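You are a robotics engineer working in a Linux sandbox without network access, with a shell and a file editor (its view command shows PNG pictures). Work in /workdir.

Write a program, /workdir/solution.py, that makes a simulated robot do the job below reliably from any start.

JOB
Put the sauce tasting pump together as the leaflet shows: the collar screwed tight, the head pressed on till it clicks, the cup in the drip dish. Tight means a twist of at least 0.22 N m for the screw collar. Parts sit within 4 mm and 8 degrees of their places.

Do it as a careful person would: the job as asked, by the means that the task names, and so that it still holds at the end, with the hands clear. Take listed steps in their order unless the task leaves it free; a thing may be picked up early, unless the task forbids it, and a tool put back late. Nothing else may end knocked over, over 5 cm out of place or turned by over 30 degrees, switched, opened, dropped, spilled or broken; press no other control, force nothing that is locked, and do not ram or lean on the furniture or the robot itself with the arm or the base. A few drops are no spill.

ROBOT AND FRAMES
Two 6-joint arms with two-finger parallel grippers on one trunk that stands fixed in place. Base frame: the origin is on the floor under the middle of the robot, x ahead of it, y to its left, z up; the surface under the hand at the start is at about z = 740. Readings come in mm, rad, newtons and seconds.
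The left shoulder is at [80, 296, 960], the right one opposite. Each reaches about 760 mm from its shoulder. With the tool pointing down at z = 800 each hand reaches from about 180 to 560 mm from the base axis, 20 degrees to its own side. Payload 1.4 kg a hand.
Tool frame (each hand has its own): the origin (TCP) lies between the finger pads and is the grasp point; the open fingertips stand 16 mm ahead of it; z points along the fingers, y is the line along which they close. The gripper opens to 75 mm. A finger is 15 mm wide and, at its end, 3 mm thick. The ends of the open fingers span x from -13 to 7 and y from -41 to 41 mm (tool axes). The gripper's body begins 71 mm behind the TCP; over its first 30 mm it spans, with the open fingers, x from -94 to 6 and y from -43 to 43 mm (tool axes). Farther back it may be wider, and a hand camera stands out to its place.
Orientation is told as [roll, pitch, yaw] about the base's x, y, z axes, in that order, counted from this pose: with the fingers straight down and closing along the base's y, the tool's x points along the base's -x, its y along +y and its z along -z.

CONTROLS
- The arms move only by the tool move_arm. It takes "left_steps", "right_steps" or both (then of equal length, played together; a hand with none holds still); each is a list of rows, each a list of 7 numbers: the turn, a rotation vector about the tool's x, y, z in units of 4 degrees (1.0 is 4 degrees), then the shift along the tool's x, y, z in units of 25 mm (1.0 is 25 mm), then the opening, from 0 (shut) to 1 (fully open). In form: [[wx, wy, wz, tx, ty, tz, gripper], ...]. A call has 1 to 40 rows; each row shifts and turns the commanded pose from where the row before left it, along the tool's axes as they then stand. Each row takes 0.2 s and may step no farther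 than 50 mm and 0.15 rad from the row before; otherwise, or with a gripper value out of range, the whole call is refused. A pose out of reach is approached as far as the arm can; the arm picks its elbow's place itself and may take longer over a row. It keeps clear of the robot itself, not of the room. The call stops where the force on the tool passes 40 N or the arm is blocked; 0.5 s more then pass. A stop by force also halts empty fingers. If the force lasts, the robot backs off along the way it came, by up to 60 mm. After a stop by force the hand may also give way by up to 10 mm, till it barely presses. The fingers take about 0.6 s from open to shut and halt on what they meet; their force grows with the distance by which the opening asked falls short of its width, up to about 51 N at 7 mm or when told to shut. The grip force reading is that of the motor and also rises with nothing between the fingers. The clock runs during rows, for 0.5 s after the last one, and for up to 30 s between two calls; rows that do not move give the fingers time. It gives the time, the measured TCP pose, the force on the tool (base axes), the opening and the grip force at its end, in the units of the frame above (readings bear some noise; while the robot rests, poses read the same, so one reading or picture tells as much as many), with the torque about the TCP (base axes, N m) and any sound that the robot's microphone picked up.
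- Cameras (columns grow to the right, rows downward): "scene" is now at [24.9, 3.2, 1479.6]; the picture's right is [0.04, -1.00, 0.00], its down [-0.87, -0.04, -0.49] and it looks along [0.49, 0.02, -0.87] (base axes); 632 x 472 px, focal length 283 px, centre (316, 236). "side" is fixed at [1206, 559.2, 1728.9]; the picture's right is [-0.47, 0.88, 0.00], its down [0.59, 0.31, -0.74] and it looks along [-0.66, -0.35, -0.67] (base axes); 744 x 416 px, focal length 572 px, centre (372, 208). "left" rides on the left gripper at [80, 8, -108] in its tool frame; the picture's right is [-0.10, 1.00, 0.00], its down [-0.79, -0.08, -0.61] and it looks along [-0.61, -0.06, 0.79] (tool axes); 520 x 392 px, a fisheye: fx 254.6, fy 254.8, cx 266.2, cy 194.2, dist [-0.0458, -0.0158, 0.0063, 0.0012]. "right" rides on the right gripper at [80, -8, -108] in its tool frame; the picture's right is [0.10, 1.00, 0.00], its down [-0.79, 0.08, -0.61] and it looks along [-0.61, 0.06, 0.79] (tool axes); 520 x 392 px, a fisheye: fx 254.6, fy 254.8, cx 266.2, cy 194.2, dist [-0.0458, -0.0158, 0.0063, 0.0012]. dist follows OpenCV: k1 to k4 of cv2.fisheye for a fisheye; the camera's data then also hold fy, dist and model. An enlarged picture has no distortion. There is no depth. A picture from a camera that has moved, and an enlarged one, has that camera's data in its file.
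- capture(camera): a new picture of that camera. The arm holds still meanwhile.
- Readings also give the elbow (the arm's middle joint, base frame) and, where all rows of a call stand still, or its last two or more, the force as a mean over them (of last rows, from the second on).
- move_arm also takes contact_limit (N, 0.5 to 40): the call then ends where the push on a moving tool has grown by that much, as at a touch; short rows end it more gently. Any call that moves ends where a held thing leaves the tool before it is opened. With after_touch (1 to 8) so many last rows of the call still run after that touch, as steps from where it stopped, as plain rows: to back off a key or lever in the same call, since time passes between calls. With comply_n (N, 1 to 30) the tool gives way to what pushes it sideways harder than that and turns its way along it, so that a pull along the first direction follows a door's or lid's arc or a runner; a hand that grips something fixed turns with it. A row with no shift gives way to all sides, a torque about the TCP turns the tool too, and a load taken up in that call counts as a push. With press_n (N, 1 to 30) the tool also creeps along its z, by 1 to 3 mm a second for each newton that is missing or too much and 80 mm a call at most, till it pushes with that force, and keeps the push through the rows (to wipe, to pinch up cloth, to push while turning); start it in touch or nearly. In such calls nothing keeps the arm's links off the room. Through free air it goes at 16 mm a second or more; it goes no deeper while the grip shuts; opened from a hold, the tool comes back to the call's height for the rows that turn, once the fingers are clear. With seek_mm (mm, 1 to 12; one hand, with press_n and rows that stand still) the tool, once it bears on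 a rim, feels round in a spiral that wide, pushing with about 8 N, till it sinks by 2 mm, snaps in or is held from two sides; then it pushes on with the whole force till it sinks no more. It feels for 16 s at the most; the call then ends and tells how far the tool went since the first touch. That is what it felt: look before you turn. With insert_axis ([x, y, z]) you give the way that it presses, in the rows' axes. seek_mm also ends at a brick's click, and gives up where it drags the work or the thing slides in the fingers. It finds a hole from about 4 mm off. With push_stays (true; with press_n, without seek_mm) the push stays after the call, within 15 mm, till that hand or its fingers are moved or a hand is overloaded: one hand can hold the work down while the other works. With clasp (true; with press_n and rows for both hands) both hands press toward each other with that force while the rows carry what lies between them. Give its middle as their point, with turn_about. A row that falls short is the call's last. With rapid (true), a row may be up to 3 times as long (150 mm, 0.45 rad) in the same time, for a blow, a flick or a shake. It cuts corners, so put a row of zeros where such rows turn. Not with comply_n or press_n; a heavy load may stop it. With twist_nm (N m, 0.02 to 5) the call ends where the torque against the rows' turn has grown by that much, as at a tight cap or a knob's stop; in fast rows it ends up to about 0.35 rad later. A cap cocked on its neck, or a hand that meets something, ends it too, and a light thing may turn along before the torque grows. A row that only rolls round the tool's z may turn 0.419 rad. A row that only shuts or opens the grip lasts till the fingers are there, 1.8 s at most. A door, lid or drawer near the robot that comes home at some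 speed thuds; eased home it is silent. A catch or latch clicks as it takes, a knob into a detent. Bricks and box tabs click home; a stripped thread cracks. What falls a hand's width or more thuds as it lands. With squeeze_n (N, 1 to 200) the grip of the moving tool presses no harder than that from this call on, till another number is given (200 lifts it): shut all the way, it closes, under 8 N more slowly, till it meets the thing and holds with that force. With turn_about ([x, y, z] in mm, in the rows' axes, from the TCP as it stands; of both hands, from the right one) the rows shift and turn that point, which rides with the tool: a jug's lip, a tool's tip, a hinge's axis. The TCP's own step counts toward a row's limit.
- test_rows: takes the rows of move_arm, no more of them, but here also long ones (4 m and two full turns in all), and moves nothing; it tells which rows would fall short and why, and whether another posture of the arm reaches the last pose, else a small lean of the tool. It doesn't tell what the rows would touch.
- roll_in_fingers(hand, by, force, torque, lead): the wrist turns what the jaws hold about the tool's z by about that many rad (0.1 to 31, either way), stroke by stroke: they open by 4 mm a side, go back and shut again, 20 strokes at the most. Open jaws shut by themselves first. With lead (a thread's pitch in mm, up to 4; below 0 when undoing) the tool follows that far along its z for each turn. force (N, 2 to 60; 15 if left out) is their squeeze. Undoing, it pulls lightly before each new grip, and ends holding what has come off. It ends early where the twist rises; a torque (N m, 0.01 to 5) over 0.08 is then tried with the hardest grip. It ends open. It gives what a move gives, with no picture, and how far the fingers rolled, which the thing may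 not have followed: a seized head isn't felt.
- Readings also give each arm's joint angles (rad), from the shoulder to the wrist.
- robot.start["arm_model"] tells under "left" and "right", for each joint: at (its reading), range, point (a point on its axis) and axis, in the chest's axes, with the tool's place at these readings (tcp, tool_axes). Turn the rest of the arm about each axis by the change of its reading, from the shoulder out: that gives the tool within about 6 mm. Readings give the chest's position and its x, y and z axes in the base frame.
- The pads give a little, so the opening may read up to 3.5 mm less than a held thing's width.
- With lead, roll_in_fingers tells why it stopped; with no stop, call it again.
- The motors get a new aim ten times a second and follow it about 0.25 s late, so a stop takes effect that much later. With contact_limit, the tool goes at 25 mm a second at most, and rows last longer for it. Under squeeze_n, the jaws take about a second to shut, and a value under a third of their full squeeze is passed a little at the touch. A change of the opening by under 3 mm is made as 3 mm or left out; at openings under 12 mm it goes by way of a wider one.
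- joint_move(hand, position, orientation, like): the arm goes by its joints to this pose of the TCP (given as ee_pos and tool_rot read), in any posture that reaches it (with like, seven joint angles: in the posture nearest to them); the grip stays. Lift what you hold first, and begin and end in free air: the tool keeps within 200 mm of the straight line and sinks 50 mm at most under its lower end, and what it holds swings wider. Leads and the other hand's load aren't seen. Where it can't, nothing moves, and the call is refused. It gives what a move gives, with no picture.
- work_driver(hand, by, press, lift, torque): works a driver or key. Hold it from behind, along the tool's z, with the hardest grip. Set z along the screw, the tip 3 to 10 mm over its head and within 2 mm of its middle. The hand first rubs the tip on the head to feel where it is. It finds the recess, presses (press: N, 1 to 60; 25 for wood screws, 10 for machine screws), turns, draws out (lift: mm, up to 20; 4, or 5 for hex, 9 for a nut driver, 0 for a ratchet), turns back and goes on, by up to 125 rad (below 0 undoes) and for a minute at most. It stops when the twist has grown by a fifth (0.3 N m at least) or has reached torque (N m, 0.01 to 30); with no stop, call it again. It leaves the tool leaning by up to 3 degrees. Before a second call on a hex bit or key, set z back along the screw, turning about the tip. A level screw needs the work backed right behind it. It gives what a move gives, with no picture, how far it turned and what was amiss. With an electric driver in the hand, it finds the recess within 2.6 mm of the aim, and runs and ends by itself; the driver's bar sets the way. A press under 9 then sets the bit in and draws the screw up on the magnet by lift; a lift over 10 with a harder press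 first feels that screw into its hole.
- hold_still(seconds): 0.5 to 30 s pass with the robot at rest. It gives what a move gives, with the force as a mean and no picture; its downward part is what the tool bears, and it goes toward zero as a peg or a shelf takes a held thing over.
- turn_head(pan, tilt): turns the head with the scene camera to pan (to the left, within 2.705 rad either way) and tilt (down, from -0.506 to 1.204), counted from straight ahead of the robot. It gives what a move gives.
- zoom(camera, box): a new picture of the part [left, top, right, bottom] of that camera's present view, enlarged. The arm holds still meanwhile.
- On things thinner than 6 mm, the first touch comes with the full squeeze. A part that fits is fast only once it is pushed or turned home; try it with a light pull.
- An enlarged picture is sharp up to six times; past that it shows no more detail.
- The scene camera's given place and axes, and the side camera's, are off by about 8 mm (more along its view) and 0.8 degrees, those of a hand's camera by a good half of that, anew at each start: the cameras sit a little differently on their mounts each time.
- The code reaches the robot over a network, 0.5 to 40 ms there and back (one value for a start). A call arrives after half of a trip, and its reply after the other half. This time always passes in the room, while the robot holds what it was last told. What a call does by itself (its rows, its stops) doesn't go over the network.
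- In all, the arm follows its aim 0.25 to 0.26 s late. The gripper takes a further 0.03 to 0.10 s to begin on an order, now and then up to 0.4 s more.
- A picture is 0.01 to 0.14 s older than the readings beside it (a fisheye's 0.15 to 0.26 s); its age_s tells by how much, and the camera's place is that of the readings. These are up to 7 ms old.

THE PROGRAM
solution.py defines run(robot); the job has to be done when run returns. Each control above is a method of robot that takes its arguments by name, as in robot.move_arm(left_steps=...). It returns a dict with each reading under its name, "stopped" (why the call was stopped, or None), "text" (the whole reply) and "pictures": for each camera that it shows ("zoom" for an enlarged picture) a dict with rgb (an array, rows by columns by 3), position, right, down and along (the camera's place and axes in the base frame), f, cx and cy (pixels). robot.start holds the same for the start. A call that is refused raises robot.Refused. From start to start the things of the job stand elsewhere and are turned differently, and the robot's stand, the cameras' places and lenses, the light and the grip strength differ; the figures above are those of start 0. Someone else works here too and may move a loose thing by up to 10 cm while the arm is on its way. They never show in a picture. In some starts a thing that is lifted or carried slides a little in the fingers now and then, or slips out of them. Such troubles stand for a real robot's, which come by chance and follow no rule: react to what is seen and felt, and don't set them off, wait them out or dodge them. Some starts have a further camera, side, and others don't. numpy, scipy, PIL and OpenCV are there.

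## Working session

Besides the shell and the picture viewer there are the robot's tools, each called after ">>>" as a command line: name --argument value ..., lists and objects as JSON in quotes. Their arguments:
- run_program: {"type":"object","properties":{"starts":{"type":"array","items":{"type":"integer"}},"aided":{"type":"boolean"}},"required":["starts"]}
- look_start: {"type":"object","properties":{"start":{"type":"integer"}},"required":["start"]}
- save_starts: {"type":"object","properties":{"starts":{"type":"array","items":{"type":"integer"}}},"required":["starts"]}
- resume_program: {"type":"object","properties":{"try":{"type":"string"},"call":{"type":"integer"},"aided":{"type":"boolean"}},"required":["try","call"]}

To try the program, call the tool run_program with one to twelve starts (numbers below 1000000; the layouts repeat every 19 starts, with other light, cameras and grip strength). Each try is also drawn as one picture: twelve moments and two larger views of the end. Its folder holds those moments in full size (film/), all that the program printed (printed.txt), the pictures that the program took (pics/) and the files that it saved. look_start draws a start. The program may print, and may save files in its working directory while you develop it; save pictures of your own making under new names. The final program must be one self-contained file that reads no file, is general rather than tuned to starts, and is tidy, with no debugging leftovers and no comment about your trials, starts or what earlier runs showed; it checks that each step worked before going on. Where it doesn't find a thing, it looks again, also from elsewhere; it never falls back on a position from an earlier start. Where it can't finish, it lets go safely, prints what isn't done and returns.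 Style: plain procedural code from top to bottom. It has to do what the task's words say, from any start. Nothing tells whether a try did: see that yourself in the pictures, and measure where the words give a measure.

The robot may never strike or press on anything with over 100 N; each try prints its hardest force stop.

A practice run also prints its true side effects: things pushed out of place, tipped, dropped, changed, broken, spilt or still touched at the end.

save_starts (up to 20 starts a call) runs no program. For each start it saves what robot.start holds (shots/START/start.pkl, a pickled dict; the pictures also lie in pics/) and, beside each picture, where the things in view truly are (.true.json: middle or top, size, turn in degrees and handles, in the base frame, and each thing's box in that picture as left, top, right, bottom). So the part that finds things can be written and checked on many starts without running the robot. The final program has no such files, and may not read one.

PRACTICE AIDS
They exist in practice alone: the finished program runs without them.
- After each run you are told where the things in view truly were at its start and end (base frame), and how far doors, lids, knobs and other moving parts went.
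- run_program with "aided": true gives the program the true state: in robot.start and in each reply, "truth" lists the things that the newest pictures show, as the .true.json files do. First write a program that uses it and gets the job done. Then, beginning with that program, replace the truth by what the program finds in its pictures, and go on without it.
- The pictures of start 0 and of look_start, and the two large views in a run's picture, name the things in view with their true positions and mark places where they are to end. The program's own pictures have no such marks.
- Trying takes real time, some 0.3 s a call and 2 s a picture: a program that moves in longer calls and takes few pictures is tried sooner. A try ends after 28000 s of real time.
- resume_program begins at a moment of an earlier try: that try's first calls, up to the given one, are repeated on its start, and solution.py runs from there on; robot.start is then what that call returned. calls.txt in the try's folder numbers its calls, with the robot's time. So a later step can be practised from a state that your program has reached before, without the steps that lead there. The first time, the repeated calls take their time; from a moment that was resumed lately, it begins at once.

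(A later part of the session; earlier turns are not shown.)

```bash
cd /workdir; cat src/c_vision.py src/d_arm.py
```

```text
# ---------------------------------------------------------------- edges in pictures

BINS = 12


def make_view(picture, camera_pose):
    """A picture with its sharp edges (soft shadows are played down) and their strength by direction."""
    image = np.sqrt(picture["rgb"].astype(np.float32) + 4)
    (gx, gy), (wide_x, wide_y) = ([cv2.Sobel(cv2.GaussianBlur(image, (0, 0), blur), -1, k, 1 - k, scale=1 / 8)
                                   for k in (1, 0)] for blur in (0.8, 2.8))
    energy = (gx * gx + gy * gy).mean(2)
    sharp = 1.5 * np.clip(1 - np.sqrt((wide_x ** 2 + wide_y ** 2).mean(2) / (energy + 1e-6)), 0, 1)
    gain = sharp[..., None] / max(0.17, 3.5 * float(np.sqrt(np.percentile(energy, 35))))
    gx, gy = gx * gain, gy * gain
    xx, xy, yy = (gx * gx).mean(2), (gx * gy).mean(2), (gy * gy).mean(2)
    layers = []
    for angle in np.arange(BINS) * np.pi / BINS:
        c, s = float(np.cos(angle)), float(np.sin(angle))
        across = np.maximum(xx * c * c + 2 * xy * c * s + yy * s * s, 0)
        layer = np.tanh(np.maximum(np.sqrt(across) - np.sqrt(np.maximum(xx + yy - across, 0)), 0))
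        layers.append(cv2.GaussianBlur(cv2.dilate(layer, np.ones((3, 3))), (0, 0), 1.0))
    return Record(T=camera_pose, f=picture["f"], middle=np.array([picture["cx"], picture["cy"]]) - 0.5,
                  size=np.array(image.shape[1::-1]), rgb=picture["rgb"], gx=gx, gy=gy, layers=np.array(layers),
                  blockers={})


def project(view, points):
    local = (points - view.T[:3, 3]) @ view.T[:3, :3]
    return view.middle + view.f * local[..., :2] / np.maximum(local[..., 2:], 1)


def in_frame(view, pixels, border=3):
    return ((pixels > border) & (pixels < view.size - 1 - border)).all(-1)


def sample(image, pixels):
    pixels = pixels.astype(np.float32)
    return cv2.remap(image, pixels[..., 0], pixels[..., 1], cv2.INTER_LINEAR)


def shape_of(name):
    if name == "cup" and name in state.held:
        return cup_shape(np.clip(state.width[state.held[name]] / 43, 0.8, 1), axes(0, state.known[name][1, :3], UP))
    if name == "ball" and name in state.known and middle_of(name)[2] > TABLE + 30:
        return [Record(kind="ball", radius=6.0, in_open=False)]
    return finger_shapes(state.width[name]) if name in SIDE else SHAPES[name]


def visible_edges(view, name, T, spacing=5):
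    """The contour of a thing at T, in its own frame, without what other things hide or the frame cuts off."""
    eye = spot(inv(T) @ view.T)
    points, tangents = contour(shape_of(name), eye, spacing * norm(eye) / view.f)
    world = carry(T, points)
    seen = in_frame(view, project(view, world))
    rays = world[:, None] + unit(spot(view.T) - world)[:, None] * RAY_STEPS
    for other, (shape, pose) in view.blockers.items():
        if other != name:
            seen[seen] = ~inside(shape, (rays[seen] - pose[:3, 3]) @ pose[:3, :3]).any(1)
    return points[seen], tangents[seen], seen.mean()


def pixels_and_normals(view, T, points, tangents):
    pixels = project(view, carry(T, points))
    return pixels, unit(project(view, carry(T, points + 0.1 * tangents)) - pixels)[:, ::-1] * [-1, 1]


def direction_bins(normals):
    return np.round(np.arctan2(normals[:, 1], normals[:, 0]) * BINS / np.pi).astype(int) % BINS


def pixel_gradient(view, T, points):
    """How the pixels of these points change with a motion of T: an array of 2 x 6 matrices."""
    local = (points - view.T[:3, 3]) @ view.T[:3, :3]
    rows = view.T[:3, :2].T - (local[:, :2] / local[:, 2:])[..., None] * view.T[:3, 2]
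    rows = rows * (view.f / local[:, 2])[:, None, None]
    return np.concatenate([np.cross((points - spot(T))[:, None], rows), rows], -1)


def surprise(prior, cov, T):
    drift = motion_between(prior, T)
    return drift @ np.linalg.solve(cov, drift)


def add_window(total, image, pixel):
    """Adds the part of an image that lies about a pixel."""
    u, v = np.round(pixel).astype(int) - len(total) // 2
    window = image[max(v, 0):max(v + len(total), 0), max(u, 0):max(u + len(total), 0)]
    total[max(-v, 0):max(-v, 0) + window.shape[0], max(-u, 0):max(-u, 0) + window.shape[1]] += window


def slide_onto_edges(view, T, points, tangents, cov, against):
    """T moved across the view, as far as its covariance allows, to where its edges match best, and that match."""
    pixels, normals = pixels_and_normals(view, T, points, tangents)
    middle = points.mean(0, keepdims=True)
    gradient = pixel_gradient(view, T, carry(T, middle))[0]
    pixel_cov = gradient @ cov @ gradient.T
    span = int(min(3 * np.sqrt(pixel_cov.diagonal().max()), 150)) + 2
    score = np.zeros((2 * span + 1, 2 * span + 1), np.float32)
    for pixel, k in zip(pixels, direction_bins(normals)):
        add_window(score, view.layers[k], pixel)
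    add_window(score, -len(points) * against, project(view, spot(T)))
    (a, b), (_, c), offsets = *inv(pixel_cov + np.eye(2)), np.arange(-span, span + 1.0)
    score = score / len(points) - 0.005 * (a * offsets ** 2 + 2 * b * np.outer(offsets, offsets) + c * offsets[:, None] ** 2)
    goal = project(view, carry(T, middle))[0] + np.unravel_index(score.argmax(), score.shape)[::-1] - span
    for _ in range(3):
        T = nudged(T, cov @ gradient.T @ np.linalg.solve(pixel_cov, goal - project(view, carry(T, middle))[0]))
    return T, score.max()


def settle_on_edges(view, name, T, prior, cov, widths=(4, 3, 2, 2, 1.3, 1, 1)):
    """Moves a thing from T till its edges lie on those of the picture.

    Returns the pose, the share of its edges that match (less if they all run one way), and what the picture
    alone says about the pose: rows whose product with (motion from T, 1) is the misfit.
    """
    stiffness = np.eye(7)
    stiffness[1:, 1:] = inv(cov)
    for stage, width in enumerate(widths):
        if stage % 4 == 0:
            points, tangents, share = visible_edges(view, name, T)
        if len(points) < 12:
            return Record(T=T, quality=0.0, share=0.0)
        pixels, normals = pixels_and_normals(view, T, points, tangents)
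        steps = np.arange(-np.ceil(2.5 * width) - 1, np.ceil(2.5 * width) + 1.1, 0.5)
        probes = pixels[:, None] + normals[:, None] * steps[:, None]
        gx, gy, (nx, ny) = sample(view.gx, probes), sample(view.gy, probes), normals.T[..., None, None]
        across, askew = (np.sqrt((g * g).mean(-1)) for g in (gx * nx + gy * ny, gx * ny - gy * nx))
        edge = np.maximum(across - askew, 0)
        peak = (edge[:, 1:-1] >= edge[:, :-2]) & (edge[:, 1:-1] > edge[:, 2:])
        best = np.argmax(peak * np.tanh(edge[:, 1:-1] / 2.4) * np.exp(-steps[1:-1] ** 2 / (2 * width ** 2)), 1)
        before, top, after = (edge[np.arange(len(edge)), best + k] for k in range(3))
        miss = -steps[best + 1] - 0.25 * np.clip((before - after) / np.minimum(before - 2 * top + after, -1e-6), -1, 1)
        strength = np.tanh(top) ** 2 * peak[np.arange(len(edge)), best]
        world = carry(T, points)
        swelling = ((pixels - pixels.mean(0)) * normals).sum(1) * 0.15 / norm(world.std(0))
        J = np.column_stack([swelling, np.einsum("ni,nij->nj", normals, pixel_gradient(view, T, world))])
        drift, left = np.r_[0, motion_between(prior, T)], miss
        for _ in range(4):
            weight = 0.5 * strength / (1 + (left / (0.6 * width)) ** 2) ** 2
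            step = -np.linalg.solve(J.T @ (J * weight[:, None]) + stiffness, J.T @ (weight * miss) + stiffness @ drift)
            left = miss + J @ step
        T = nudged(T, step[1:])
    rows = np.column_stack([J, miss + J[:, 1:] @ step[1:]]) * np.sqrt(weight)[:, None]
    rows = np.linalg.qr(np.vstack([rows, np.eye(8)[0]]), mode="r")[1:7, 1:]
    match, facing = strength * np.exp(-left ** 2 / 3), (normals @ RADIAL[:50:4, :2].T) ** 4
    weakest = ((match @ facing + 2 * match.mean()) / (facing.sum(0) + 2)).min()
    return Record(T=T, quality=min(match.mean(), 2.2 * weakest), share=share, rows=rows, middle=world.mean(0))


def colour_masks(view):
    r, g, b = np.moveaxis(cv2.GaussianBlur(view.rgb, (0, 0), 1.5).astype(np.float32) + 10, -1, 0)
    masks = {"red": r > 1.5 * np.maximum(g, b), "blue": (b > 1.35 * r) & (b > 1.1 * g),
             "green": (g > 1.25 * r) & (g > 1.08 * b)}
    plain, dark = ~sum(masks.values()).astype(bool), r + g + b < 0.5 * np.percentile(r + g + b, 85)
    return {**masks, "dark": plain & dark, "pale": plain & ~dark}


def clutter(view, name, T):
    """For each pixel, how much speaks against a ball there: a spring's coils go on beyond it, and pegs are green."""
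    if name != "ball" or not shape_of(name)[0].in_open:
        return np.zeros(view.size[::-1], np.float32)
    radius = 6 * view.f / ((spot(T) - spot(view.T)) @ view.T[:3, 2])
    distance = np.hypot(*np.mgrid[(slice(-int(1.7 * radius) - 1, int(1.7 * radius) + 2),) * 2]) / radius
    edges, green = (cv2.filter2D(image.astype(np.float32), -1, area / max(area.sum(), 1)) for image, area in
                    ((view.layers.max(0), np.abs(distance - 1.5) < 0.2), (colour_masks(view)["green"], distance < 0.7)))
    return 2 * np.maximum(edges - 0.6, 0) + 2 * np.maximum(green - 0.8, 0)


def sight(view, name, T, cov):
    """The best fit of a thing that is expected at T with this covariance."""
    points, tangents, _ = visible_edges(view, name, T)
    if len(points) < 12:
        return Record(T=T, quality=0.0, share=0.0)
    points, tangents = points[::len(points) // 120 + 1], tangents[::len(points) // 120 + 1]
    gradients = pixel_gradient(view, T, carry(T, points))
    mean = gradients.mean(0)
    unslid = cov - cov @ mean.T @ np.linalg.solve(mean @ cov @ mean.T + 0.01 * np.eye(2), mean @ cov)
    blur = np.sqrt(np.einsum("nij,jk,nik->n", gradients, unslid, gradients).mean())
    motions = rng.multivariate_normal(np.zeros(6), unslid, int(np.clip(5 * blur - 8, 0, 60)), check_valid="ignore")
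    against = clutter(view, name, T)
    starts = [slide_onto_edges(view, nudged(T, motion), points, tangents, cov, against) for motion in [np.zeros(6), *motions]]
    starts.sort(key=lambda start: -start[1])
    fits = [settle_on_edges(view, name, start, T, cov) for start, _ in starts[:2 + len(starts) // 15]]
    for fit in fits:
        fit.quality -= sample(against, project(view, spot(fit.T))[None, None]).item()
    return max(fits, key=lambda fit: fit.quality - 0.003 * surprise(T, cov, fit.T))


# ---------------------------------------------------------------- the arms

LOWEST = np.array([-2.58, -1.535, 0.33, -1.536, 0.035, -2.059])
HIGHEST = np.array([3.0, 2.059, 3.054, 1.536, 3.107, 2.059])
PARKED = np.array([-0.5, -0.1, 1.55, 1.2, np.pi / 2, 0.0])
FLANGE = spin("y", 90 * DEG) @ shift(44, 0, 166.3)
DOWN = spin("y", np.pi)
CAMERA = {hand: axes([80, 7.8 * s, -108.2], [-0.098 * s, 0.995, 0], [-0.609, -0.06 * s, 0.791])
          for hand, s in SIDE.items()}
# An arm's errors, in order: each joint's offset, sag, sine term, cosine term and play, then the camera's mount.
PLAY, PLAY_SIZE, MOUNT = slice(23, 29), 0.002, slice(29, 35)
ERROR_MEANS = np.r_[np.zeros(6), 0.001, 0.001, 0.012, 0.014, 0.014, np.zeros(24)]
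ERROR_SIZES = np.r_[0.015, [0.035] * 5, 0.002, 0.002, 0.005, 0.004, 0.002, [0.015] * 12, [PLAY_SIZE] * 6,
                    [0.006] * 3, 3, 3, 7]


def links(hand, q):
    """Frames at joints 2 to 6 and of the tool, for one set of joint angles or many."""
    s, q = SIDE[hand], np.moveaxis(q, -1, 0)
    upper = shift(60, 300 * s, 960) @ spin("z", -s * q[0]) @ shift(20) @ spin("y", q[1])
    fore = upper @ shift(z=264) @ spin("y", q[2] - np.pi / 2)
    wrist = fore @ shift(245, 0, 60) @ spin("y", q[3])
    swivel = wrist @ shift(74) @ spin("z", s * (q[4] - np.pi / 2))
    roll = swivel @ spin("x", -s * q[5])
    return upper, fore, wrist, swivel, roll, roll @ FLANGE


def solve_joints(hand, T):
    """Joint angles for tool poses; an elbow angle of zero marks a pose that is too far."""
    s, roll = SIDE[hand], T @ inv(FLANGE)
    x, y, z = np.moveaxis(spot(roll) - [60, 300 * s, 960], -1, 0)
    heading = np.arctan2(y, x)
    M = spin("z", -heading) @ roll
    pitch = np.arctan2(-M[..., 2, 0], M[..., 0, 0])
    out, up, fore = np.hypot(x, y) - 20 - 74 * np.cos(pitch), z + 74 * np.sin(pitch), np.hypot(245, 60)
    bend = np.arccos(np.clip((out ** 2 + up ** 2 - 264 ** 2 - fore ** 2) / (2 * 264 * fore), -1, 1))
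    shoulder = np.pi / 2 - np.arctan2(up, out) - np.arctan2(fore * np.sin(bend), 264 + fore * np.cos(bend))
    elbow = (bend + np.arctan2(60, 245)) * (bend > 0)
    return np.stack([-s * heading, shoulder, elbow, pitch - shoulder - elbow + np.pi / 2,
                     np.pi / 2 + s * np.arcsin(np.clip(M[..., 1, 0], -1, 1)),
                     -s * np.arctan2(-M[..., 1, 2], M[..., 1, 1])], -1)


def joint_error(hand, q, known=None):
    """True less read joint angles."""
    errors, s = (known or state.known)[hand], SIDE[hand]
    upper, fore, wrist, swivel, roll, tool = links(hand, q)
    masses = [(1.2, spot(upper, z=132)), (1.0, spot(fore, 122, 0, 30)), (0.4, spot(swivel)),
              (0.35, spot(swivel, 30)), (0.6, spot(tool, -35, 0, -85))]
    loads = [0 * q[..., 0]]
    for k, (T, axis, sign) in enumerate([(upper, 1, 1), (fore, 1, 1), (wrist, 1, 1), (swivel, 2, s), (roll, 0, -s)]):
        arm = sum(mass * (place - T[..., :3, 3]) for mass, place in masses[k:])
        loads.append(0.00981 * sign * (arm[..., 0] * T[..., 1, axis] - arm[..., 1] * T[..., 0, axis]))
    sag = np.stack(loads, -1) * np.r_[0, errors[6:11]]
    return errors[:6] + sag + np.sin(q) * errors[11:17] + np.cos(q) * errors[17:23] + errors[PLAY]


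def reading(hand):
    """The tool's pose as the arm itself reckons it."""
    roll, pitch, yaw = state.reply[hand + "_tool_rot"]
    return shift(*state.reply[hand + "_ee_pos"]) @ spin("z", yaw) @ spin("y", pitch) @ spin("x", roll) @ DOWN


def joints_now(hand, known=None):
    return state.joints[hand] + joint_error(hand, state.joints[hand], known)


def as_read(hand, q):
    return q - joint_error(hand, q - joint_error(hand, q - joint_error(hand, q)))


def tool_now(hand, known=None):
    return links(hand, joints_now(hand, known))[-1]


def camera_mount(hand, known=None):
    return CAMERA[hand] @ nudged(EYE, (known or state.known)[hand][MOUNT])


def joint_slack(hand, q):
    """How far, in rad, these true joint angles are from the nearest stop and from the wrist's dead centre."""
    read = q - joint_error(hand, q)
    slack = np.minimum(np.minimum(read - LOWEST, HIGHEST - read).min(-1), q[..., 2] - LOWEST[2])
    return np.minimum(slack, 1.3 - np.abs(q[..., 4] - np.pi / 2))


# ---------------------------------------------------------------- what is believed
# state.known holds each arm's errors, the scene camera's pose and the pose of each thing that has been found
# (in the tool frame while it is held). state.doubt is their joint covariance. Each sighting corrects them all.

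SLOTS = {"left": np.arange(35), "right": np.arange(35, 70),
         **{name: 70 + 6 * k + np.arange(6) for k, name in enumerate(["scene", *SHAPES])}}


def pose_of(name, known=None):
    known = known or state.known
    if name in SIDE:
        return tool_now(name, known)
    return tool_now(state.held[name], known) @ known[name] if name in state.held else known[name]


def camera_now(camera, known=None):
    return pose_of(camera, known) @ (camera_mount(camera, known) if camera in SIDE else EYE)


def standing_things():
    return {name: T for name, T in state.known.items() if name in SHAPES and name not in state.held}


def assume(key, value, cov):
    """Replaces a belief by a new one that is independent of all the others."""
    state.known[key] = value
    state.doubt[SLOTS[key]] = state.doubt[:, SLOTS[key]] = 0
    loosen(key, cov)


def loosen(key, cov):
    state.doubt[np.ix_(SLOTS[key], SLOTS[key])] += cov


def forget(name):
    state.known.pop(name, None)
    state.held.pop(name, None)


def shake_play(hand, travelled):
    """What was learnt about the play of a joint fades as that joint moves."""
    kept, slots = np.exp(-np.abs(travelled) / 0.03), SLOTS[hand][PLAY]
    state.known[hand][PLAY] *= kept
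    state.doubt[slots] *= kept[:, None]
    state.doubt[:, slots] *= kept
    state.doubt[slots, slots] += (1 - kept ** 2) * PLAY_SIZE ** 2


def changed(value, step):
    return nudged(value, step) if value.ndim == 2 else value + step


def apparent(view, name, known=None):
    return view.T @ inv(camera_now(view.camera, known)) @ pose_of(name, known)


def expectation(view, name):
    """Where a thing should appear in a view, and how that changes with each belief."""
    T, H = apparent(view, name), np.zeros((6, len(state.doubt)))
    for key in {view.camera, name, state.held.get(name, name)}:
        for column, step in zip(SLOTS[key], 1e-4 * np.eye(len(SLOTS[key]))):
            known = {**state.known, key: changed(state.known[key], step)}
            H[:, column] = motion_between(T, apparent(view, name, known)) / 1e-4
    return T, H


def correct(A, misfit, noise):
    """A step of the Kalman filter, for a misfit that changes with the beliefs by A."""
    total = A @ state.doubt @ A.T + noise
    gain = np.linalg.solve(total, A @ state.doubt).T
    state.known = {key: changed(value, -gain[SLOTS[key]] @ misfit) for key, value in state.known.items()}
    state.doubt -= gain @ total @ gain.T
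    state.doubt = (state.doubt + state.doubt.T) / 2


def learn(view, fit, T, H):
    """Corrects all beliefs by a fit of the thing that was expected at T."""
    rows = fit.rows[:, :6]
    flaws = spread(0.3, 0.3, 0.12, 0.12, fit.middle - spot(fit.T)) + along(0.005 * (fit.middle - spot(view.T)))
    correct(rows @ H, fit.rows @ np.r_[motion_between(fit.T, T), 1], rows @ flaws @ rows.T + np.eye(6))


def settle_upright(name, height):
    """Corrects all beliefs by the fact that a thing stands upright at this height."""
    T = pose_of(name)
    A = np.eye(len(state.doubt))[SLOTS[name][[0, 1, 5]]]
    correct(A, [-T[1, 2], T[0, 2], T[2, 3] - height], np.diag([0.1 * DEG, 0.1 * DEG, 0.15]) ** 2)
```

```bash
cd /workdir; cat src/e_clear.py src/f_move.py src/g_look.py
```

```text
# ---------------------------------------------------------------- keeping clear

HAND_BALLS = np.array(
    [(x, y, -74, 14) for x in np.linspace(-82, -5, 5) for y in (-32, -11, 11, 32)] + [(-80, 0, -93, 19)]
    + [(-44, 0, z, 31) for z in (-100, -120, -140)] + [(x, 0, -119, 10) for x in range(-5, 70, 14)]
    + [(85, y, -118, 20) for y in (-8, 8)], float)
LINK_BALLS = [np.array(balls, float) for balls in (
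    [(0, 0, 180, 55), (0, 0, 264, 60)],
    [(60, 0, 55, 55), (120, 0, 60, 48), (180, 0, 60, 48), (245, 0, 60, 50)],
    [(74, 0, 0, 42), (74, 0, 50, 42), (74, 0, 70, 42), (37, 0, 25, 42)])]
HAND_SHAPE = [block((-94, 6), (-43, 43), (-88, -57)), solid([(-170, 30), (-88, 30)], at=shift(-44)),
              block((70, 104), (-22, 22), (-134, -100)), block((-20, 70), (-10, 10), (-125, -113))]
TRUNK = hulls([block((-300, 158), (-435, 435), (795, 862)), solid([(860, 45), (1560, 45)]),
               *(solid([(860, 55), (990, 55)], at=shift(60, y)) for y in (300, -300))])
# What the robot keeps its arms out of, going by their readings.
KEEP_OUT = hulls([block((-300, 168), (-470, 470), (785, 864)),
                  *(solid([(860, 75), (1005, 75)], at=shift(60, y)) for y in (300, -300))])
# The fittings behind the work and the wall beside it, in the stand's frame.
ROOM = hulls([block((290, 900), (-900, 700), (0, 350)), block((-900, 900), (-900, -680), (0, 900))])


def hand_balls(opening):
    """Balls (x, y, z, radius) that fill the gripper, in the tool frame."""
    rows = []
    for z, count in ((14.3, 3), (9, 3), (3, 3), (-4, 4), (-12, 4), (-22, 4), (-34, 4), (-46, 4), (-59, 5)):
        edge, radius = np.interp(z, FINGER[:, 0], FINGER[:, 1]), np.interp(z, FINGER[:, 0], FINGER[:, 2]) / 2
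        places = np.linspace(edge + radius, FINGER_BACK + 1 - radius, count)
        rows += [(x, side * (opening / 2 + radius), z, radius) for x in places for side in (1, -1)]
    return np.vstack([rows, HAND_BALLS])


def part_balls(name, T):
    """Balls that fill a part at T."""
    rows = []
    for pose, half, corner in HULLS[name]:
        radius = norm(half[:2] - corner) + corner
        heights = np.linspace(-half[2], half[2], int(2 * half[2] / max(radius, 6)) + 2) * 0.8
        if radius < 15:
            rows += [(*spot(T @ pose, z=z), radius) for z in heights]
        else:
            rims = [ring(z, *(half[:2] - 4), max(corner - 4, 0), 0, 0)[::6] for z in heights]
            rows += [(*point, 5) for point in carry(T @ pose, np.vstack(rims))]
    return np.array(rows)


def arm_balls(hand, q, balls):
    """Centres and radii of the balls that fill an arm, with these balls riding on its tool."""
    frames = links(hand, q)
    centres = [carry(T, b[:, :3]) for T, b in zip((*frames[:3], frames[-1]), (*LINK_BALLS, balls))]
    return np.concatenate(centres, -2), np.concatenate([b[:, 3] for b in (*LINK_BALLS, balls)])


def riding_balls(hand):
    """The gripper's balls as it stands, and those of what it holds."""
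    held = [part_balls(name, state.known[name]) for name, holder in state.held.items() if holder == hand]
    return np.vstack([hand_balls(state.width[hand]), *held])


def obstacles(skip=(), moved=None, room=ROOM):
    """Hulls of the robot's trunk, the room and the known things, some skipped or taken as moved."""
    known = {**standing_things(), **(moved or {})}
    placed = [(T, HULLS[name]) for name, T in known.items() if name not in skip]
    placed += [(known["stand"], room)] if "stand" in known else []
    return TRUNK + [(T @ pose, half, corner) for T, boxes in placed for pose, half, corner in boxes]


def distance_to(boxes, centres, radii, horizon=60.0):
    """The least distance between each set of balls and these hulls, counted up to the horizon."""
    least = np.full(centres.shape[:-2], horizon)
    flat, each = centres.reshape(-1, 3), np.broadcast_to(radii, centres.shape[:-1]).ravel()
    for T, half, corner in boxes:
        extent = np.abs(T[:3, :3]) @ half + horizon
        near = np.flatnonzero(np.abs(flat[:, 2] - T[2, 3]) < extent[2] + each)
        near = near[(np.abs(flat[near, :2] - T[:2, 3]) < extent[:2] + each[near, None]).all(1)]
        np.minimum.at(least.reshape(-1), near // len(radii), hull_distance(T, half, corner, flat[near]) - each[near])
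    return least


def clearance(hand, q, balls, boxes, other_q=None):
    """How far the arm stays from the table, these hulls and the other arm, for each set of joint angles."""
    centres, radii = arm_balls(hand, q, balls)
    least = np.minimum(distance_to(boxes, centres, radii), (centres[..., 2] - radii).min(-1) - TABLE)
    least = np.minimum(least, distance_to(KEEP_OUT, *arm_balls(hand, q - joint_error(hand, q), balls)))
    other = OTHER[hand]
    theirs, sizes = arm_balls(other, joints_now(other) if other_q is None else other_q, riding_balls(other))
    apart = cdist(centres.reshape(-1, 3), theirs[sizes > 4]) - sizes[sizes > 4]
    return np.minimum(least, (apart.min(1).reshape(centres.shape[:-1]) - radii).min(-1) - 10)


# ---------------------------------------------------------------- moving
# state.aim holds the pose each arm was last told. The soft joints trail it, the more the harder the tool presses.
# In free air they trail it only by their sag, which keeps the reckoning of the aim from drifting.

FREE_LAG = 1.2 * UP


def take_reply(reply):
    state.reply = reply
    state.clicked |= "head" in state.held and "snap" in reply["text"].partition("heard:")[2]
    for hand in SIDE:
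        joints = solve_joints(hand, reading(hand))
        shake_play(hand, joints - state.joints.get(hand, joints))
        state.joints[hand], state.width[hand] = joints, reply[hand + "_opening"]
        if reply["stopped"] or f"{hand} hand out of reach" in reply["text"] or hand not in state.aim:
            state.aim[hand] = reading(hand)


def command(name, **arguments):
    try:
        take_reply(getattr(state.robot, name)(**arguments))
    except state.robot.Refused as refusal:
        raise Trouble(f"the robot refused a call: {refusal}")


def play(hand, aims, **options):
    """Leads an arm's aim through these poses."""
    for first in range(0, len(aims), 40):
        poses = np.array([state.aim[hand], *aims[first:first + 40]])
        steps = inv(poses[:-1]) @ poses[1:]
        turns = Rotation.from_matrix(steps[:, :3, :3]).as_rotvec() / (4 * DEG)
        rows = np.column_stack([turns, steps[:, :3, 3] / 25, np.full(len(steps), state.grip[hand])])
        command("move_arm", **{hand + "_steps": rows.tolist()}, **options)
        if state.reply["stopped"] or f"{hand} hand out of reach" in state.reply["text"]:
            raise Trouble(f"the {hand} arm was stopped: {state.reply['stopped'] or 'it cannot get there'}")
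        state.aim[hand] = poses[-1]


def lag(hand):
    return motion_between(reading(hand), state.aim[hand])


def eased(count):
    """Shares of a move after each of its rows, starting and ending gently."""
    pace = np.minimum(np.minimum(np.arange(count), np.arange(count)[::-1]) + 1, 3)
    return np.cumsum(pace) / pace.sum()


def sweep(hand, goal):
    """Goes to these true joint angles along a straight line in joint space."""
    start, end = solve_joints(hand, state.aim[hand]), as_read(hand, goal)
    poses = links(hand, np.linspace(start, end, 21))[-1]
    pace = np.abs([norm(motion_between(A, B).reshape(2, 3), axis=1) for A, B in zip(poses, poses[1:])]).max(0)
    count = int(20 * max(pace[0] / 0.13, pace[1] / 38)) + 3
    play(hand, links(hand, start + eased(count)[:, None] * (end - start))[-1])
    state.aim[hand] = shift(*(FREE_LAG - lag(hand)[3:]) / 2) @ state.aim[hand]


def way_to(hand, T):
    """The change of the reading that brings the tool to T."""
    q = solve_joints(hand, T)
    if joint_slack(hand, q) < -0.005:
        raise Trouble(f"a place is out of the {hand} arm's reach")
    return motion_between(reading(hand), links(hand, as_read(hand, q))[-1])


def shove(hand, motion, pace=12.0):
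    """Moves the aim along a straight line, by up to pace mm a row."""
    count = int(max(norm(motion[3:]) / pace, norm(motion[:3]) / 0.1) * 1.3) + 1
    play(hand, [nudged(state.aim[hand], motion * share) for share in eased(count)])


def relax(hand):
    """Takes the push out of the arm."""
    shove(hand, -lag(hand))


def reach(hand, T, within_mm=0.7):
    """Takes the tool straight to T and takes up what the soft joints leave."""
    for _ in range(10):
        motion = way_to(hand, T)
        if norm(motion[3:]) < within_mm and norm(motion[:3]) < within_mm * DEG:
            break
        shove(hand, motion)
        if norm(lag(hand)[3:]) > 12:
            relax(hand)
            raise Trouble(f"the {hand} hand met something")


def lower(hand, T, step=3.0, press=7.0):
    """Takes the tool down to T, or till it trails its aim by press mm. Returns the height that is still missing."""
    while True:
        left = spot(tool_now(hand))[2] - T[2, 3]
        if left < 0.5 or -lag(hand)[5] > press:
            return left
        motion = way_to(hand, shift(z=left - min(step, left + 0.5)) @ T)
        motion[:5] *= 0.7
        motion[3:5] = np.clip(motion[3:5] + lag(hand)[3:5], -6, 6) - lag(hand)[3:5]
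        shove(hand, motion)


def withdraw(hand, distance):
    """Backs the hand out in the plane of its fingers, along the way that gets it clearest."""
    tool, count = tool_now(hand), 120
    slants, tips = rng.normal(0, 0.3, (2, count)) * rng.random(count)
    slants += rng.choice([0, 0.5, 1], count) * np.arctan2(tool[2, 0], -tool[2, 2])
    shares = np.linspace(0, 1, 9)[:, None] * rng.choice([1, 1, 0.6, 0.35], count)
    ways = (tool @ shift(distance * shares * np.sin(slants), 0, -distance * shares * np.cos(slants))
            @ spin("y", tips * shares ** 2))
    q = solve_joints(hand, ways)
    gaps = clearance(hand, q, riding_balls(hand), obstacles())
    score = gaps[-1] + 10 * np.minimum(gaps.min(0) - gaps[0], 0) - 10 * np.abs(tips)
    best = np.argmax(score + 1000 * np.minimum(joint_slack(hand, q[1:]).min(0) - 0.02, 0))
    play(hand, links(hand, as_read(hand, q[1:, best]))[-1])


def rise(hand, height):
    """Lifts the tool by this much, or as far as the arm can."""
    poses = shift(z=np.linspace(0, height, 8)) @ tool_now(hand)
    reachable = joint_slack(hand, solve_joints(hand, poses)) > 0
    shove(hand, way_to(hand, poses[max(np.cumprod(reachable).sum() - 1, 0)]) - lag(hand), 10)


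def way_out(hand, q, balls, boxes, margin):
    """Joint angles that lead from q, step by step, to where the arm is clear by the margin."""
    way, gap = [q], clearance(hand, q, balls, boxes)
    for _ in range(6):
        if gap < margin:
            motions = rng.normal(0, [0.12] * 3 + [35] * 3, (200, 6))
            ends = solve_joints(hand, np.array([nudged(links(hand, way[-1])[-1], motion) for motion in motions]))
            ends = ends[(joint_slack(hand, ends) > 0.05) & (norm(ends - way[-1], axis=1) < 0.8)]
            gaps = clearance(hand, np.linspace(way[-1], np.vstack([ends, way[-1]]), 11)[1:], balls, boxes)
            best = np.argmax(np.minimum(gaps[-1], margin + 5) + 0.3 * gaps.mean(0) + 8 * np.minimum(gaps.min(0) - gap, 0))
            if best < len(ends):
                way, gap = way + [ends[best]], gaps[-1, best]
    return way


def route(hand, goal, margin=30.0):
    """Joint angles to pass through, clear of everything known: the shortest way over random stations."""
    balls, boxes = riding_balls(hand), obstacles()
    for count, scatter, margin in ((0, 0, margin), (120, 0.25, margin), (200, 0.5, margin), (250, 0.8, 15), (250, 0.4, 12)):
        out, back = (way_out(hand, q, balls, boxes, margin) if count else [q] for q in (joints_now(hand), goal))
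        ends = np.array([out[-1], back[-1]])
        extra = ends[0] + rng.random((count, 1)) * (ends[1] - ends[0]) + rng.normal(0, scatter, (count, 6))
        extra = np.vstack([extra, PARKED])
        nodes = np.vstack([ends, extra[(joint_slack(hand, extra) > 0.05) & (clearance(hand, extra, balls, boxes) > margin)]])
        end_gaps, weights = clearance(hand, ends, balls, boxes), [1.5, 1.5, 1.2, 0.8, 0.6, 0.4]
        lengths, cleared = cdist(nodes * weights, nodes * weights) + 0.1, set()
        for _ in range(1 + count):
            before = shortest_path(lengths, indices=1, return_predecessors=True)[1]
            if before[0] < 0:
                break
            way = [0]
            while way[-1] != 1:
                way.append(before[way[-1]])
            legs = [leg for leg in zip(way, way[1:]) if leg not in cleared]
            if not legs:
                return [*out[1:], *nodes[way[1:-1]], *back[::-1]]
            a, b = legs[0]
            line = np.linspace(nodes[a], nodes[b], int(lengths[a, b] / 0.05) + 3)
            from_ends = cdist(spot(links(hand, line)[-1]), spot(links(hand, ends)[-1]))
            needed = np.minimum(margin, (np.minimum(end_gaps, 0.6 * end_gaps) - 1 + 0.15 * from_ends).min(1))
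            if (clearance(hand, line, balls, boxes) > needed).all():
                cleared.add((a, b))
            else:
                lengths[a, b] = lengths[b, a] = 0
    raise NoWay(f"there is no clear way for the {hand} arm")


def travel(hand, goal, margin=30.0):
    if np.abs(joints_now(hand) - goal).max() > 0.03:
        for station in route(hand, goal, margin):
            sweep(hand, station)


def park():
    for hand in sorted(SIDE, key=lambda hand: -tool_now(hand)[2, 3]):
        travel(hand, PARKED)


def set_fingers(hand, opening, squeeze=200):
    """Opens the fingers to so many mm, or shuts them with a squeeze of so many newtons."""
    state.grip[hand], state.squeezing[hand] = min(opening / 75, 1.0), squeeze < 200
    with suppress(Trouble):
        return play(hand, [state.aim[hand]] * 3, squeeze_n=squeeze)
    play(hand, [state.aim[hand]] * 3, squeeze_n=squeeze)


# ---------------------------------------------------------------- looking

def good_fit(name):
    """The share of a thing's edges that must match for it to count as seen."""
    return {"spring": 0.33, "ball": 0.37, "jar": 0.38, "cup": 0.36, "dish": 0.36, "stand": 0.5}.get(name, 0.42)


def photograph(camera, point, radius):
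    """An enlarged view of the ball with this radius about a point."""
    lens = state.lenses[camera]
    if camera != "scene":
        command("hold_still", seconds=0.5)
    local = spot(inv(camera_now(camera)), *point)
    if camera == "scene":
        middle, half = lens["f"] * local[:2] / local[2], lens["f"] * radius / local[2] * np.array([4 / 3, 1])
    else:
        angle = np.arctan2(norm(local[:2]), local[2])
        bent = angle * (1 + np.polyval([*lens["dist"][::-1], 0], angle ** 2))
        middle, half = lens["f"] * bent * unit(local[:2]), np.full(2, lens["f"] * radius / norm(local))
    size = np.array(lens["rgb"].shape[1::-1])
    half = np.minimum(half * max(1, size[0] / 12 / half[0]), size / 2)
    middle = np.clip(middle + [lens["cx"], lens["cy"]], half, size - half)
    box = np.round(np.r_[middle - half, middle + half]).astype(int).tolist()
    view = make_view(state.robot.zoom(camera=camera, box=box)["pictures"]["zoom"], camera_now(camera))
    view.camera = camera
    return view


def place_blockers(view):
    view.blockers = {name: (SHAPES[name], apparent(view, name)) for name in state.known if name in SHAPES}
    for hand in SIDE:
        shape = finger_shapes(state.width[hand]) + HAND_SHAPE * (hand != view.camera)
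        view.blockers[hand] = (shape, apparent(view, hand))


def recognise(view, name, allowance=None, strict=0.0, search=None):
    """Looks for a thing where it is believed to be, or within an allowance of that, and learns from it.

    A covariance to search within takes the place of the belief's own.
    Returns True if it is there, False if it is not, and None if too little of it would show.
    """
    place_blockers(view)
    T, H = expectation(view, name)
    extra = 0 if allowance is None else H[:, SLOTS[name]] @ allowance @ H[:, SLOTS[name]].T
    cov = (2 * H @ state.doubt @ H.T + extra if search is None else search) + spread(0.3, 0.3, 0.3, 0.3)
    fit = sight(view, name, T, cov)
    report(view, name, T, cov, fit)
    if fit.quality < good_fit(name) + strict or surprise(T, cov, fit.T) > 30:
        return False if fit.share > 0.25 else None
    if allowance is not None:
        loosen(name, allowance)
    learn(view, fit, T, H)
    return True


def middle_of(name):
    return spot(pose_of(name), *MIDDLES[name])


def size_of(name):
    return norm(part_balls(name, EYE)[:, :3] - MIDDLES[name], axis=1).max() + 6


def viewpoints(hand, point, directions, distance, scatter, count=12000):
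    """Joint angles from which the hand's camera sees a point past its fingers, the best first."""
    looks = unit(directions[rng.integers(len(directions), size=count)] + rng.normal(0, scatter, (count, 3)))
    ranges, offsets = distance * (1 + np.abs(rng.normal(0, 2 * scatter, count))), rng.normal(0, 0.15, (2, count))
    cameras = axes(point - looks * ranges[:, None], rng.normal(size=(count, 3)), looks)
    q = solve_joints(hand, cameras @ spin("x", -0.4 - np.abs(offsets[0]) / 2) @ spin("y", offsets[1])
                     @ inv(camera_mount(hand)))
    cost = 3 * cdist(looks, directions).min(1) + ranges / distance + 0.15 * norm(q - joints_now(hand), axis=1)
    good = np.flatnonzero(joint_slack(hand, q) > 0.08)
    lines = point - looks[good, None] * (ranges[good, None] * np.linspace(0.25, 1, 16))[..., None]
    theirs, sizes = arm_balls(OTHER[hand], joints_now(OTHER[hand]), HAND_BALLS)
    past_arm = (cdist(lines.reshape(-1, 3), theirs) - sizes).reshape(len(good), 16 * len(sizes)).min(1)
    good = good[np.minimum(distance_to(obstacles(), lines, np.zeros(16)), past_arm) > 12]
    return q[good[np.argsort(cost[good])[:400]]]


def look_from(hand, point, directions, distance, margin=30.0, coming=()):
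    """Brings a hand's camera to where it looks at a point as nearly along one of these directions as it can.

    It leaves room for the other arm's coming joint angles.
    """
    for scatter in (0.15, 0.3, 0.6):
        q = viewpoints(hand, point, unit(np.array(directions, float)), distance, scatter)
        for other_q in (None, *coming):
            q = q[clearance(hand, q, riding_balls(hand), obstacles(), other_q) > margin] if len(q) else q
        for _ in range(3):
            if len(q):
                with suppress(NoWay):
                    return travel(hand, q[0], margin)
                q = q[norm(q - q[0], axis=1) > 0.8]
    raise NoWay(f"the {hand} camera cannot get a view")


def calibrate(hand):
    """The hand looks at its own fingers, and at the stand from several sides."""
    count, s = 0, SIDE[hand]
    for x, y in ((0.3, -0.2), (0, 0.25), (0.7, -0.1), (0.1, -0.7), (0.6, -0.6)) * 2:
        look_from(hand, middle_of("stand"), [(x, s * y, -1)], 260 if count else 300, 30 if count else 55)
        if count < 2:
            set_fingers(hand, (75, 30)[count])
            recognise(photograph(hand, spot(tool_now(hand)), state.width[hand] / 2 + 24), hand)
            set_fingers(hand, 75)
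        count += bool(recognise(photograph(hand, middle_of("stand"), 120 if count else 150), "stand"))
        if count == 5:
            break
    travel(hand, PARKED)
    if count < 3:
        raise Trouble(f"the {hand} camera does not make out the stand")
```

```bash
cd /workdir; cat src/h_find.py src/j_screw.py
```

```text
# ---------------------------------------------------------------- finding things

# How a thing can rest, the usual ways first: its direction that points up, and the height of its middle.
RESTS = {
    "leaflet": [(0, 0, 1, 132)], "stand": [(0, 0, 1, 15)], "board": [(0, 0, 1, 8)],
    "head": [(0, 0, 1, 16), (-0.09, 0.95, 0.3, 12.3), (-0.09, -0.95, 0.3, 12.3), (0, 0, -1, 16)],
    "piston": [(0, 0, 1, 33), (1, 0, -0.09, 8.3)],
    "dish": [(0, 0, 1, 8), (0, 0, -1, 8)],
    "collar": [(0, 0, 1, 14), (0, 0, -1, 15), (1, 0, -0.73, 21.8)],
    "jar": [(0, 0, 1, 52), (1, 0, 0, 28), (0, 0, -1, 53)],
    "barrel": [(1, 0, 0.16, 13.5), (0, 0, -1, 56)],
    "cup": [(0, 0, 1, 18), (1, 0, 0.19, 18.7), (0, 0, -1, 18)],
    "spring": [(0, 0, 1, 18), (1, 0, 0, 9)],
    "ball": [(0, 0, 1, 6)],
}
COLOURS = {"head": "red", "piston": "blue", "board": "green", "dish": "dark", "collar": "dark", "barrel": "pale",
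           "cup": "pale"}


def rest_poses(name, rest, step):
    """Poses of a thing that rests in this way over the base's origin, turned by steps of so many degrees."""
    T = shift(z=TABLE + rest[3]) @ inv(axes(MIDDLES[name], [1, 0, 0.01], rest[:3]))
    period = SEATS[name].turn if name in SEATS and abs(rest[2]) == 1 else 360
    return spin("z", np.arange(0, period if period > 15 else 1, step) * DEG) @ T


def colour_mask(view, name):
    """The pixels whose colour suits a thing."""
    masks = colour_masks(view)
    if name in COLOURS:
        return masks[COLOURS[name]]
    return cv2.blur((masks["pale"] | masks["green"]).astype(np.float32), (41, 41)) > 0.3


def unexplained(view):
    """The pixels that show neither the robot nor a known thing, though things may lie on flat ones."""
    mask, boxes = np.ones(view.size[::-1], np.uint8), obstacles(room=[])
    for hand in SIDE:
        centres, radii = arm_balls(hand, joints_now(hand), riding_balls(hand))
        boxes += [(shift(*centre), np.full(3, radius), radius) for centre, radius in zip(centres, radii)]
    for T, half, corner in boxes:
        points = carry(T, np.vstack([ring(z, *half[:2], corner, 0, 0)[::4] for z in (-half[2], half[2])]))
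        depth = (points - spot(view.T)) @ view.T[:3, 2] - 20
        front, back = points[depth > 0, None], points[depth <= 0]
        cuts = front + (back - front) * (depth[depth > 0, None] / (depth[depth > 0, None] - depth[depth <= 0]))[..., None]
        if len(front) and hull_distance(T, half, corner, spot(view.T)) > 10:
            outline = cv2.convexHull(project(view, np.vstack([front[:, 0], *cuts])).astype(np.int32))
            cv2.polylines(mask, [outline], True, 0, 7)
            if half[2] > 6 or half[:2].min() < 60:
                cv2.fillConvexPoly(mask, outline, 0)
    return mask


def ground_height(points):
    """How high the board or the stand's plate lifts what lies at these places."""
    height = 0 * points[..., 0]
    for name in {"board", "stand"} & set(state.known):
        T, half, _ = HULLS[name][0]
        height += 2 * half[2] * (np.abs(carry(inv(pose_of(name) @ T), points)[..., :2]) < half[:2]).all(-1)
    return height


def ground_points(view, pixels, height):
    """Where the rays through these pixels are so high over the table."""
    rays = np.column_stack([(pixels - view.middle) / view.f, np.ones(len(pixels))]) @ view.T[:3, :3].T
    return spot(view.T) + rays * ((TABLE + height - view.T[2, 3]) / np.minimum(rays[:, 2], -0.05))[:, None]


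def edge_scores(view, layers, name, T, offsets):
    """How well a thing at T matches the edge layers after each of these shifts."""
    central = shift(*offsets.mean(0)) @ T
    points, tangents = contour(SHAPES[name], spot(inv(central) @ view.T), size_of(name) / 6)
    chosen = np.unique(np.linspace(0, len(points) - 1, 70).astype(int))
    bins = direction_bins(pixels_and_normals(view, central, points[chosen], tangents[chosen])[1])
    moves, score = (offsets @ view.T[:3, :3]).astype(np.float32), 0
    for point, k in zip(carry(inv(view.T) @ T, points[chosen]).astype(np.float32), bins):
        u, v = (((point[i] + moves[:, i]) * view.f / (point[2] + moves[:, 2]) + view.middle[i] + 0.5)
                .astype(int).clip(0, view.size[i] - 1) for i in (0, 1))
        score += layers[k, v, u]
    return score / len(bins)


def guesses(view, name):
    """For each way a thing may rest and be turned, the pose at which it matches the unexplained edges best."""
    free = unexplained(view)
    layers = np.array([cv2.dilate(layer * free, np.ones((3, 3))) for layer in view.layers])
    size = size_of(name) * view.f / norm(ground_points(view, view.size[None] / 2, 0) - spot(view.T))
    busy = cv2.blur((layers.max(0) > 0.6).astype(np.float32), (int(1.5 * size),) * 2) > 0.08
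    likely = cv2.dilate(colour_mask(view, name) * free, np.ones((7, 7))) & busy
    pixels, out = 3 * np.argwhere(likely[::3, ::3])[:, ::-1], []
    for rest in RESTS[name]:
        middles = ground_points(view, pixels, rest[3] + ground_height(ground_points(view, pixels, rest[3])))
        if name in SEATS:
            middles = middles[(np.abs(carry(inv(pose_of("stand")), middles)[:, :2] - [25, -70]) < [265, 570]).all(1)]
        for T in rest_poses(name, rest, 400 / size) if len(middles) else ():
            if name not in ("leaflet", "stand") or T[0, 0] > 0.7:
                offsets = middles - spot(T, *MIDDLES[name])
                u, v = project(view, middles).astype(int).clip(0, view.size - 1).T
                score = edge_scores(view, layers, name, T, offsets) - clutter(view, name, shift(*middles.mean(0)))[v, u]
                out.append(Record(score=score.max(), view=view, rest=rest, T=shift(*offsets[score.argmax()]) @ T))
    return out


def rest_allowance(name, T, across):
    """How far off a thing at rest may be; near the board it may lie partly on it."""
    uneven = name in SEATS and np.ptp(ground_height(spot(T, *MIDDLES[name]) + (size_of(name) + 9) * RADIAL)) > 0
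    lean = 5 if uneven and name in ("barrel", "head") else 0.3 if abs(T[2, 2]) > 0.999 else 2
    turn = min(400 / size_of(name), 5)
    return spread(lean, turn, across, 4 if uneven else 0.4, T[:3, :3] @ MIDDLES[name])


def locate(name, views):
    """Looks for a thing all over these views, makes sure of it in a close-up and adds it to what is known."""
    fits, tested = [], []
    for view in views:
        view.T = camera_now(view.camera)
        place_blockers(view)
    ranked = sorted((g for view in views for g in guesses(view, name)), key=lambda g: -g.score)
    for guess in [g for rest in RESTS[name] for g in [g for g in ranked if g.rest == rest][:5]]:
        range_doubt = along((0.006 if "stand" in state.known else 0.025) * (spot(guess.T) - spot(guess.view.T)))
        guess.doubt = rest_allowance(name, guess.T, 3) + spread(0.7, 0, 0, 2) + range_doubt
        fit = sight(guess.view, name, guess.T, guess.doubt)
        u, v = project(guess.view, part_balls(name, fit.T)[:, :3]).astype(int).clip(0, guess.view.size - 1).T
        guess.merit = fit.quality * min(fit.share + 0.3, 1) * min(colour_mask(guess.view, name)[v, u].mean() + 0.4, 1)
        if guess.merit > good_fit(name) + 0.08:
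            fits.append(guess)
    for guess in sorted(fits, key=lambda g: 0.13 * (g.rest != RESTS[name][0]) - g.merit
                        + 0.25 * state.mistaken.count((name, g.rest))):
        if all(norm(spot(guess.T) - place) > 10 for place in tested):
            tested.append(spot(guess.T))
            assume(name, guess.T, rest_allowance(name, guess.T, 10))
            note("located", name, guess.merit, guess.view.camera, middle_of(name), guess.T[2, :3])
            view = photograph(guess.view.camera, middle_of(name), size_of(name) + 20)
            if recognise(view, name, strict=0.08, search=guess.doubt + spread(0.5, 0.5, 2, 1)):
                state.finder[name], state.rest[name] = guess.view.camera, guess.rest
                return
            forget(name)


def missing_parts():
    return [name for name in RESTS if name in SEATS and name not in state.known]


def table_spots():
    return [spot(pose_of("stand"), x, y) for x in (-160, 60) for y in (-130, 130, -400, 400)]


def search_from_head():
    if missing_parts():
        views = [photograph("scene", point, 150) for point in table_spots()]
        for name in missing_parts():
            locate(name, views)


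def search_from_hands(wanted):
    """The hands' cameras go over the table till all parts are found, and more closely for the one wanted now."""
    for distance, slant in ((300, -0.3), (260, 0.4)):
        for point in table_spots():
            hand = "left" if point[1] > pose_of("stand")[1, 3] else "right"
            if wanted in missing_parts() or (missing_parts() and slant < 0):
                with suppress(NoWay):
                    look_from(hand, point, [(slant, 0, -1)], distance, 50)
                    view = photograph(hand, point, 0.55 * distance)
                    for name in missing_parts():
                        locate(name, [view])
                    travel(hand, PARKED)


def check_table(wanted):
    """Looks whether the loose parts still lie where they were, and finds those that do not."""
    park()
    views = [photograph("scene", spot(pose_of("stand"), -30, y), 230) for y in (-250, 250)]
    for name in SEATS:
        if name in state.known and name not in state.fitted and state.finder[name] == "scene":
            view, allowance = views[int(middle_of(name)[1] > pose_of("stand")[1, 3])], nudge_allowance(name, 1.5)
            if not recognise(view, name, allowance, strict=0.12):
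                if recognise(photograph("scene", middle_of(name), size_of(name) + 20), name, allowance) is False:
                    note("gone", name)
                    forget(name)
    search_from_head()
    search_from_hands(wanted)
    if wanted not in state.known:
        raise Trouble(f"the {wanted} is nowhere to be seen")


def turn_head(pan, tilt):
    command("turn_head", pan=pan, tilt=tilt)
    picture = state.robot.capture(camera="scene")["pictures"]["scene"]
    T = axes(picture["position"], picture["right"], picture["along"])
    assume("scene", T, spread(0.6, 0.6, 5, 5) + along(18 * T[:3, 2]))
    if "stand" in state.known:
        recognise(photograph("scene", middle_of("stand"), 160), "stand")


def survey():
    """Finds the stand, the leaflet, the board and the parts, and learns the errors of both arms."""
    park()
    for pan, tilt in ((0, 1.05), (0.3, 0.95), (-0.3, 1.15)):
        turn_head(pan, tilt)
        for name, point in (("stand", (420, 0, TABLE)), ("leaflet", (600, 220, 870)), ("board", (370, 240, TABLE))):
            for radius in (270, 400):
                if name not in state.known:
                    locate(name, [photograph("scene", np.array(point), radius)])
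        if {"stand", "leaflet", "board"} <= set(state.known):
            break
    if "stand" not in state.known:
        raise Trouble("the stand is nowhere to be seen")
    if pan:
        turn_head(0, 1.05)
    search_from_head()
    for hand in SIDE:
        calibrate(hand)


# ---------------------------------------------------------------- screwing the collar down

SCREWED_DOWN = 93.7
TIGHT = 0.42
WRIST_STIFFNESS = 0.17


def best_stroke():
    """A hand and its poses about the collar, a degree apart, for the longest easy clockwise stroke."""
    best, collar = Record(score=-np.inf), shift(*spot(pose_of("collar")))
    for hand in SIDE:
        for tilt in np.arange(-45, 60, 7.5):
            grasps = spin("z", -np.arange(360) * DEG) @ shift(z=9) @ spin("y", tilt * DEG) @ DOWN @ shift(4, 0, -8)
            easy = awkwardness(hand, collar @ grasps[::5], (-4, 20), 72, obstacles()) < 0.8
            runs = [np.cumprod(np.roll(easy, -k)).sum() for k in range(len(easy))]
            length = min(5 * max(runs) - 5, 180)
            if length > 30 and length - 1.5 * abs(tilt) > best.score:
                grasps = np.roll(grasps, -5 * np.argmax(runs), 0)[:length + 1]
                best = Record(score=length - 1.5 * abs(tilt), hand=hand, grasps=grasps)
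    if best.score == -np.inf:
        raise Trouble("no hand can turn the collar")
    return best.hand, best.grasps


def follow(hand, tools):
    play(hand, links(hand, as_read(hand, solve_joints(hand, tools)))[-1])


def twist(hand):
    """The clockwise twist on the tool in N m, by the torque reading and by the give of the wrist."""
    return np.array([state.reply[hand + "_wrist_torque"][2], -WRIST_STIFFNESS * lag(hand)[2] / DEG])


def thread_left():
    return spot(pose_of("collar"))[2] - seat_of("jar")[2, 3] - SCREWED_DOWN


def turn_stroke(hand, tools, idle):
    """Turns the held collar through these poses. Returns True once the twist is TIGHT over that of idle turning."""
    done, step = 0, 5
    while done < len(tools) - 1:
        ahead = np.arange(done, min(done + step, len(tools) - 1), 6) + 6
        ahead = np.minimum(ahead, min(done + step, len(tools) - 1))
        follow(hand, tools[ahead])
        done, extra = ahead[-1], twist(hand) - np.median(idle, 0)
        TRACE.append(f"{done}:{extra[0]:.2f}/{extra[1]:.2f}")
        if extra.mean() > TIGHT and extra.min() > 0.8 * TIGHT:
            return True
        if state.width[hand] < 48.5:
            raise Trouble("the fingers slid off the collar")
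        if extra.mean() < 0.12:
            idle.append(twist(hand))
        step = 2 if extra.mean() > 0.12 else 30 if thread_left() > 3 else 6
    return False


def screw_collar():
    """Turns the collar down stroke by stroke till it is tight."""
    hand, grasps = best_stroke()
    idle = [np.full(2, 0.08)]
    travel(OTHER[hand], PARKED)
    set_fingers(hand, 75)
    travel(hand, solve_joints(hand, shift(*spot(pose_of("collar"), z=20)) @ grasps[0]), 15)
    for _ in range(1600 // len(grasps)):
        reach(hand, shift(*spot(pose_of("collar"))) @ grasps[0], 1.5)
        view = photograph(hand, spot(pose_of("collar")), 60)
        recognise(view, "jar", spread(0.2, 1, 0.5, 0.05))
        if not (recognise(view, "collar", spread(0.3, 0.1, 0.7, 1.2)) or recognise(view, "collar", spread(3, 0.1, 3, 3))):
            raise Trouble("the collar is not on the jar")
        tools = shift(*spot(pose_of("collar"))) @ grasps
        reach(hand, tools[0])
        set_fingers(hand, 0, 40)
        TRACE.clear()
        tight = turn_stroke(hand, shift(z=-3) @ tools, idle)
        note("left", thread_left(), " ".join(TRACE[-12:]))
        relax(hand)
        set_fingers(hand, 75)
        if tight:
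            withdraw(hand, 50)
            for name in ("jar", "barrel", "piston", "collar"):
                loosen(name, nudge_allowance(name, 1.5))
            if not inspect("collar", "piston") or thread_left() > 3:
                raise Trouble("the collar binds before it is down")
            note("thread left", thread_left())
            return
        follow(hand, tools[::-6])
    raise Trouble("the collar does not get tight")
```

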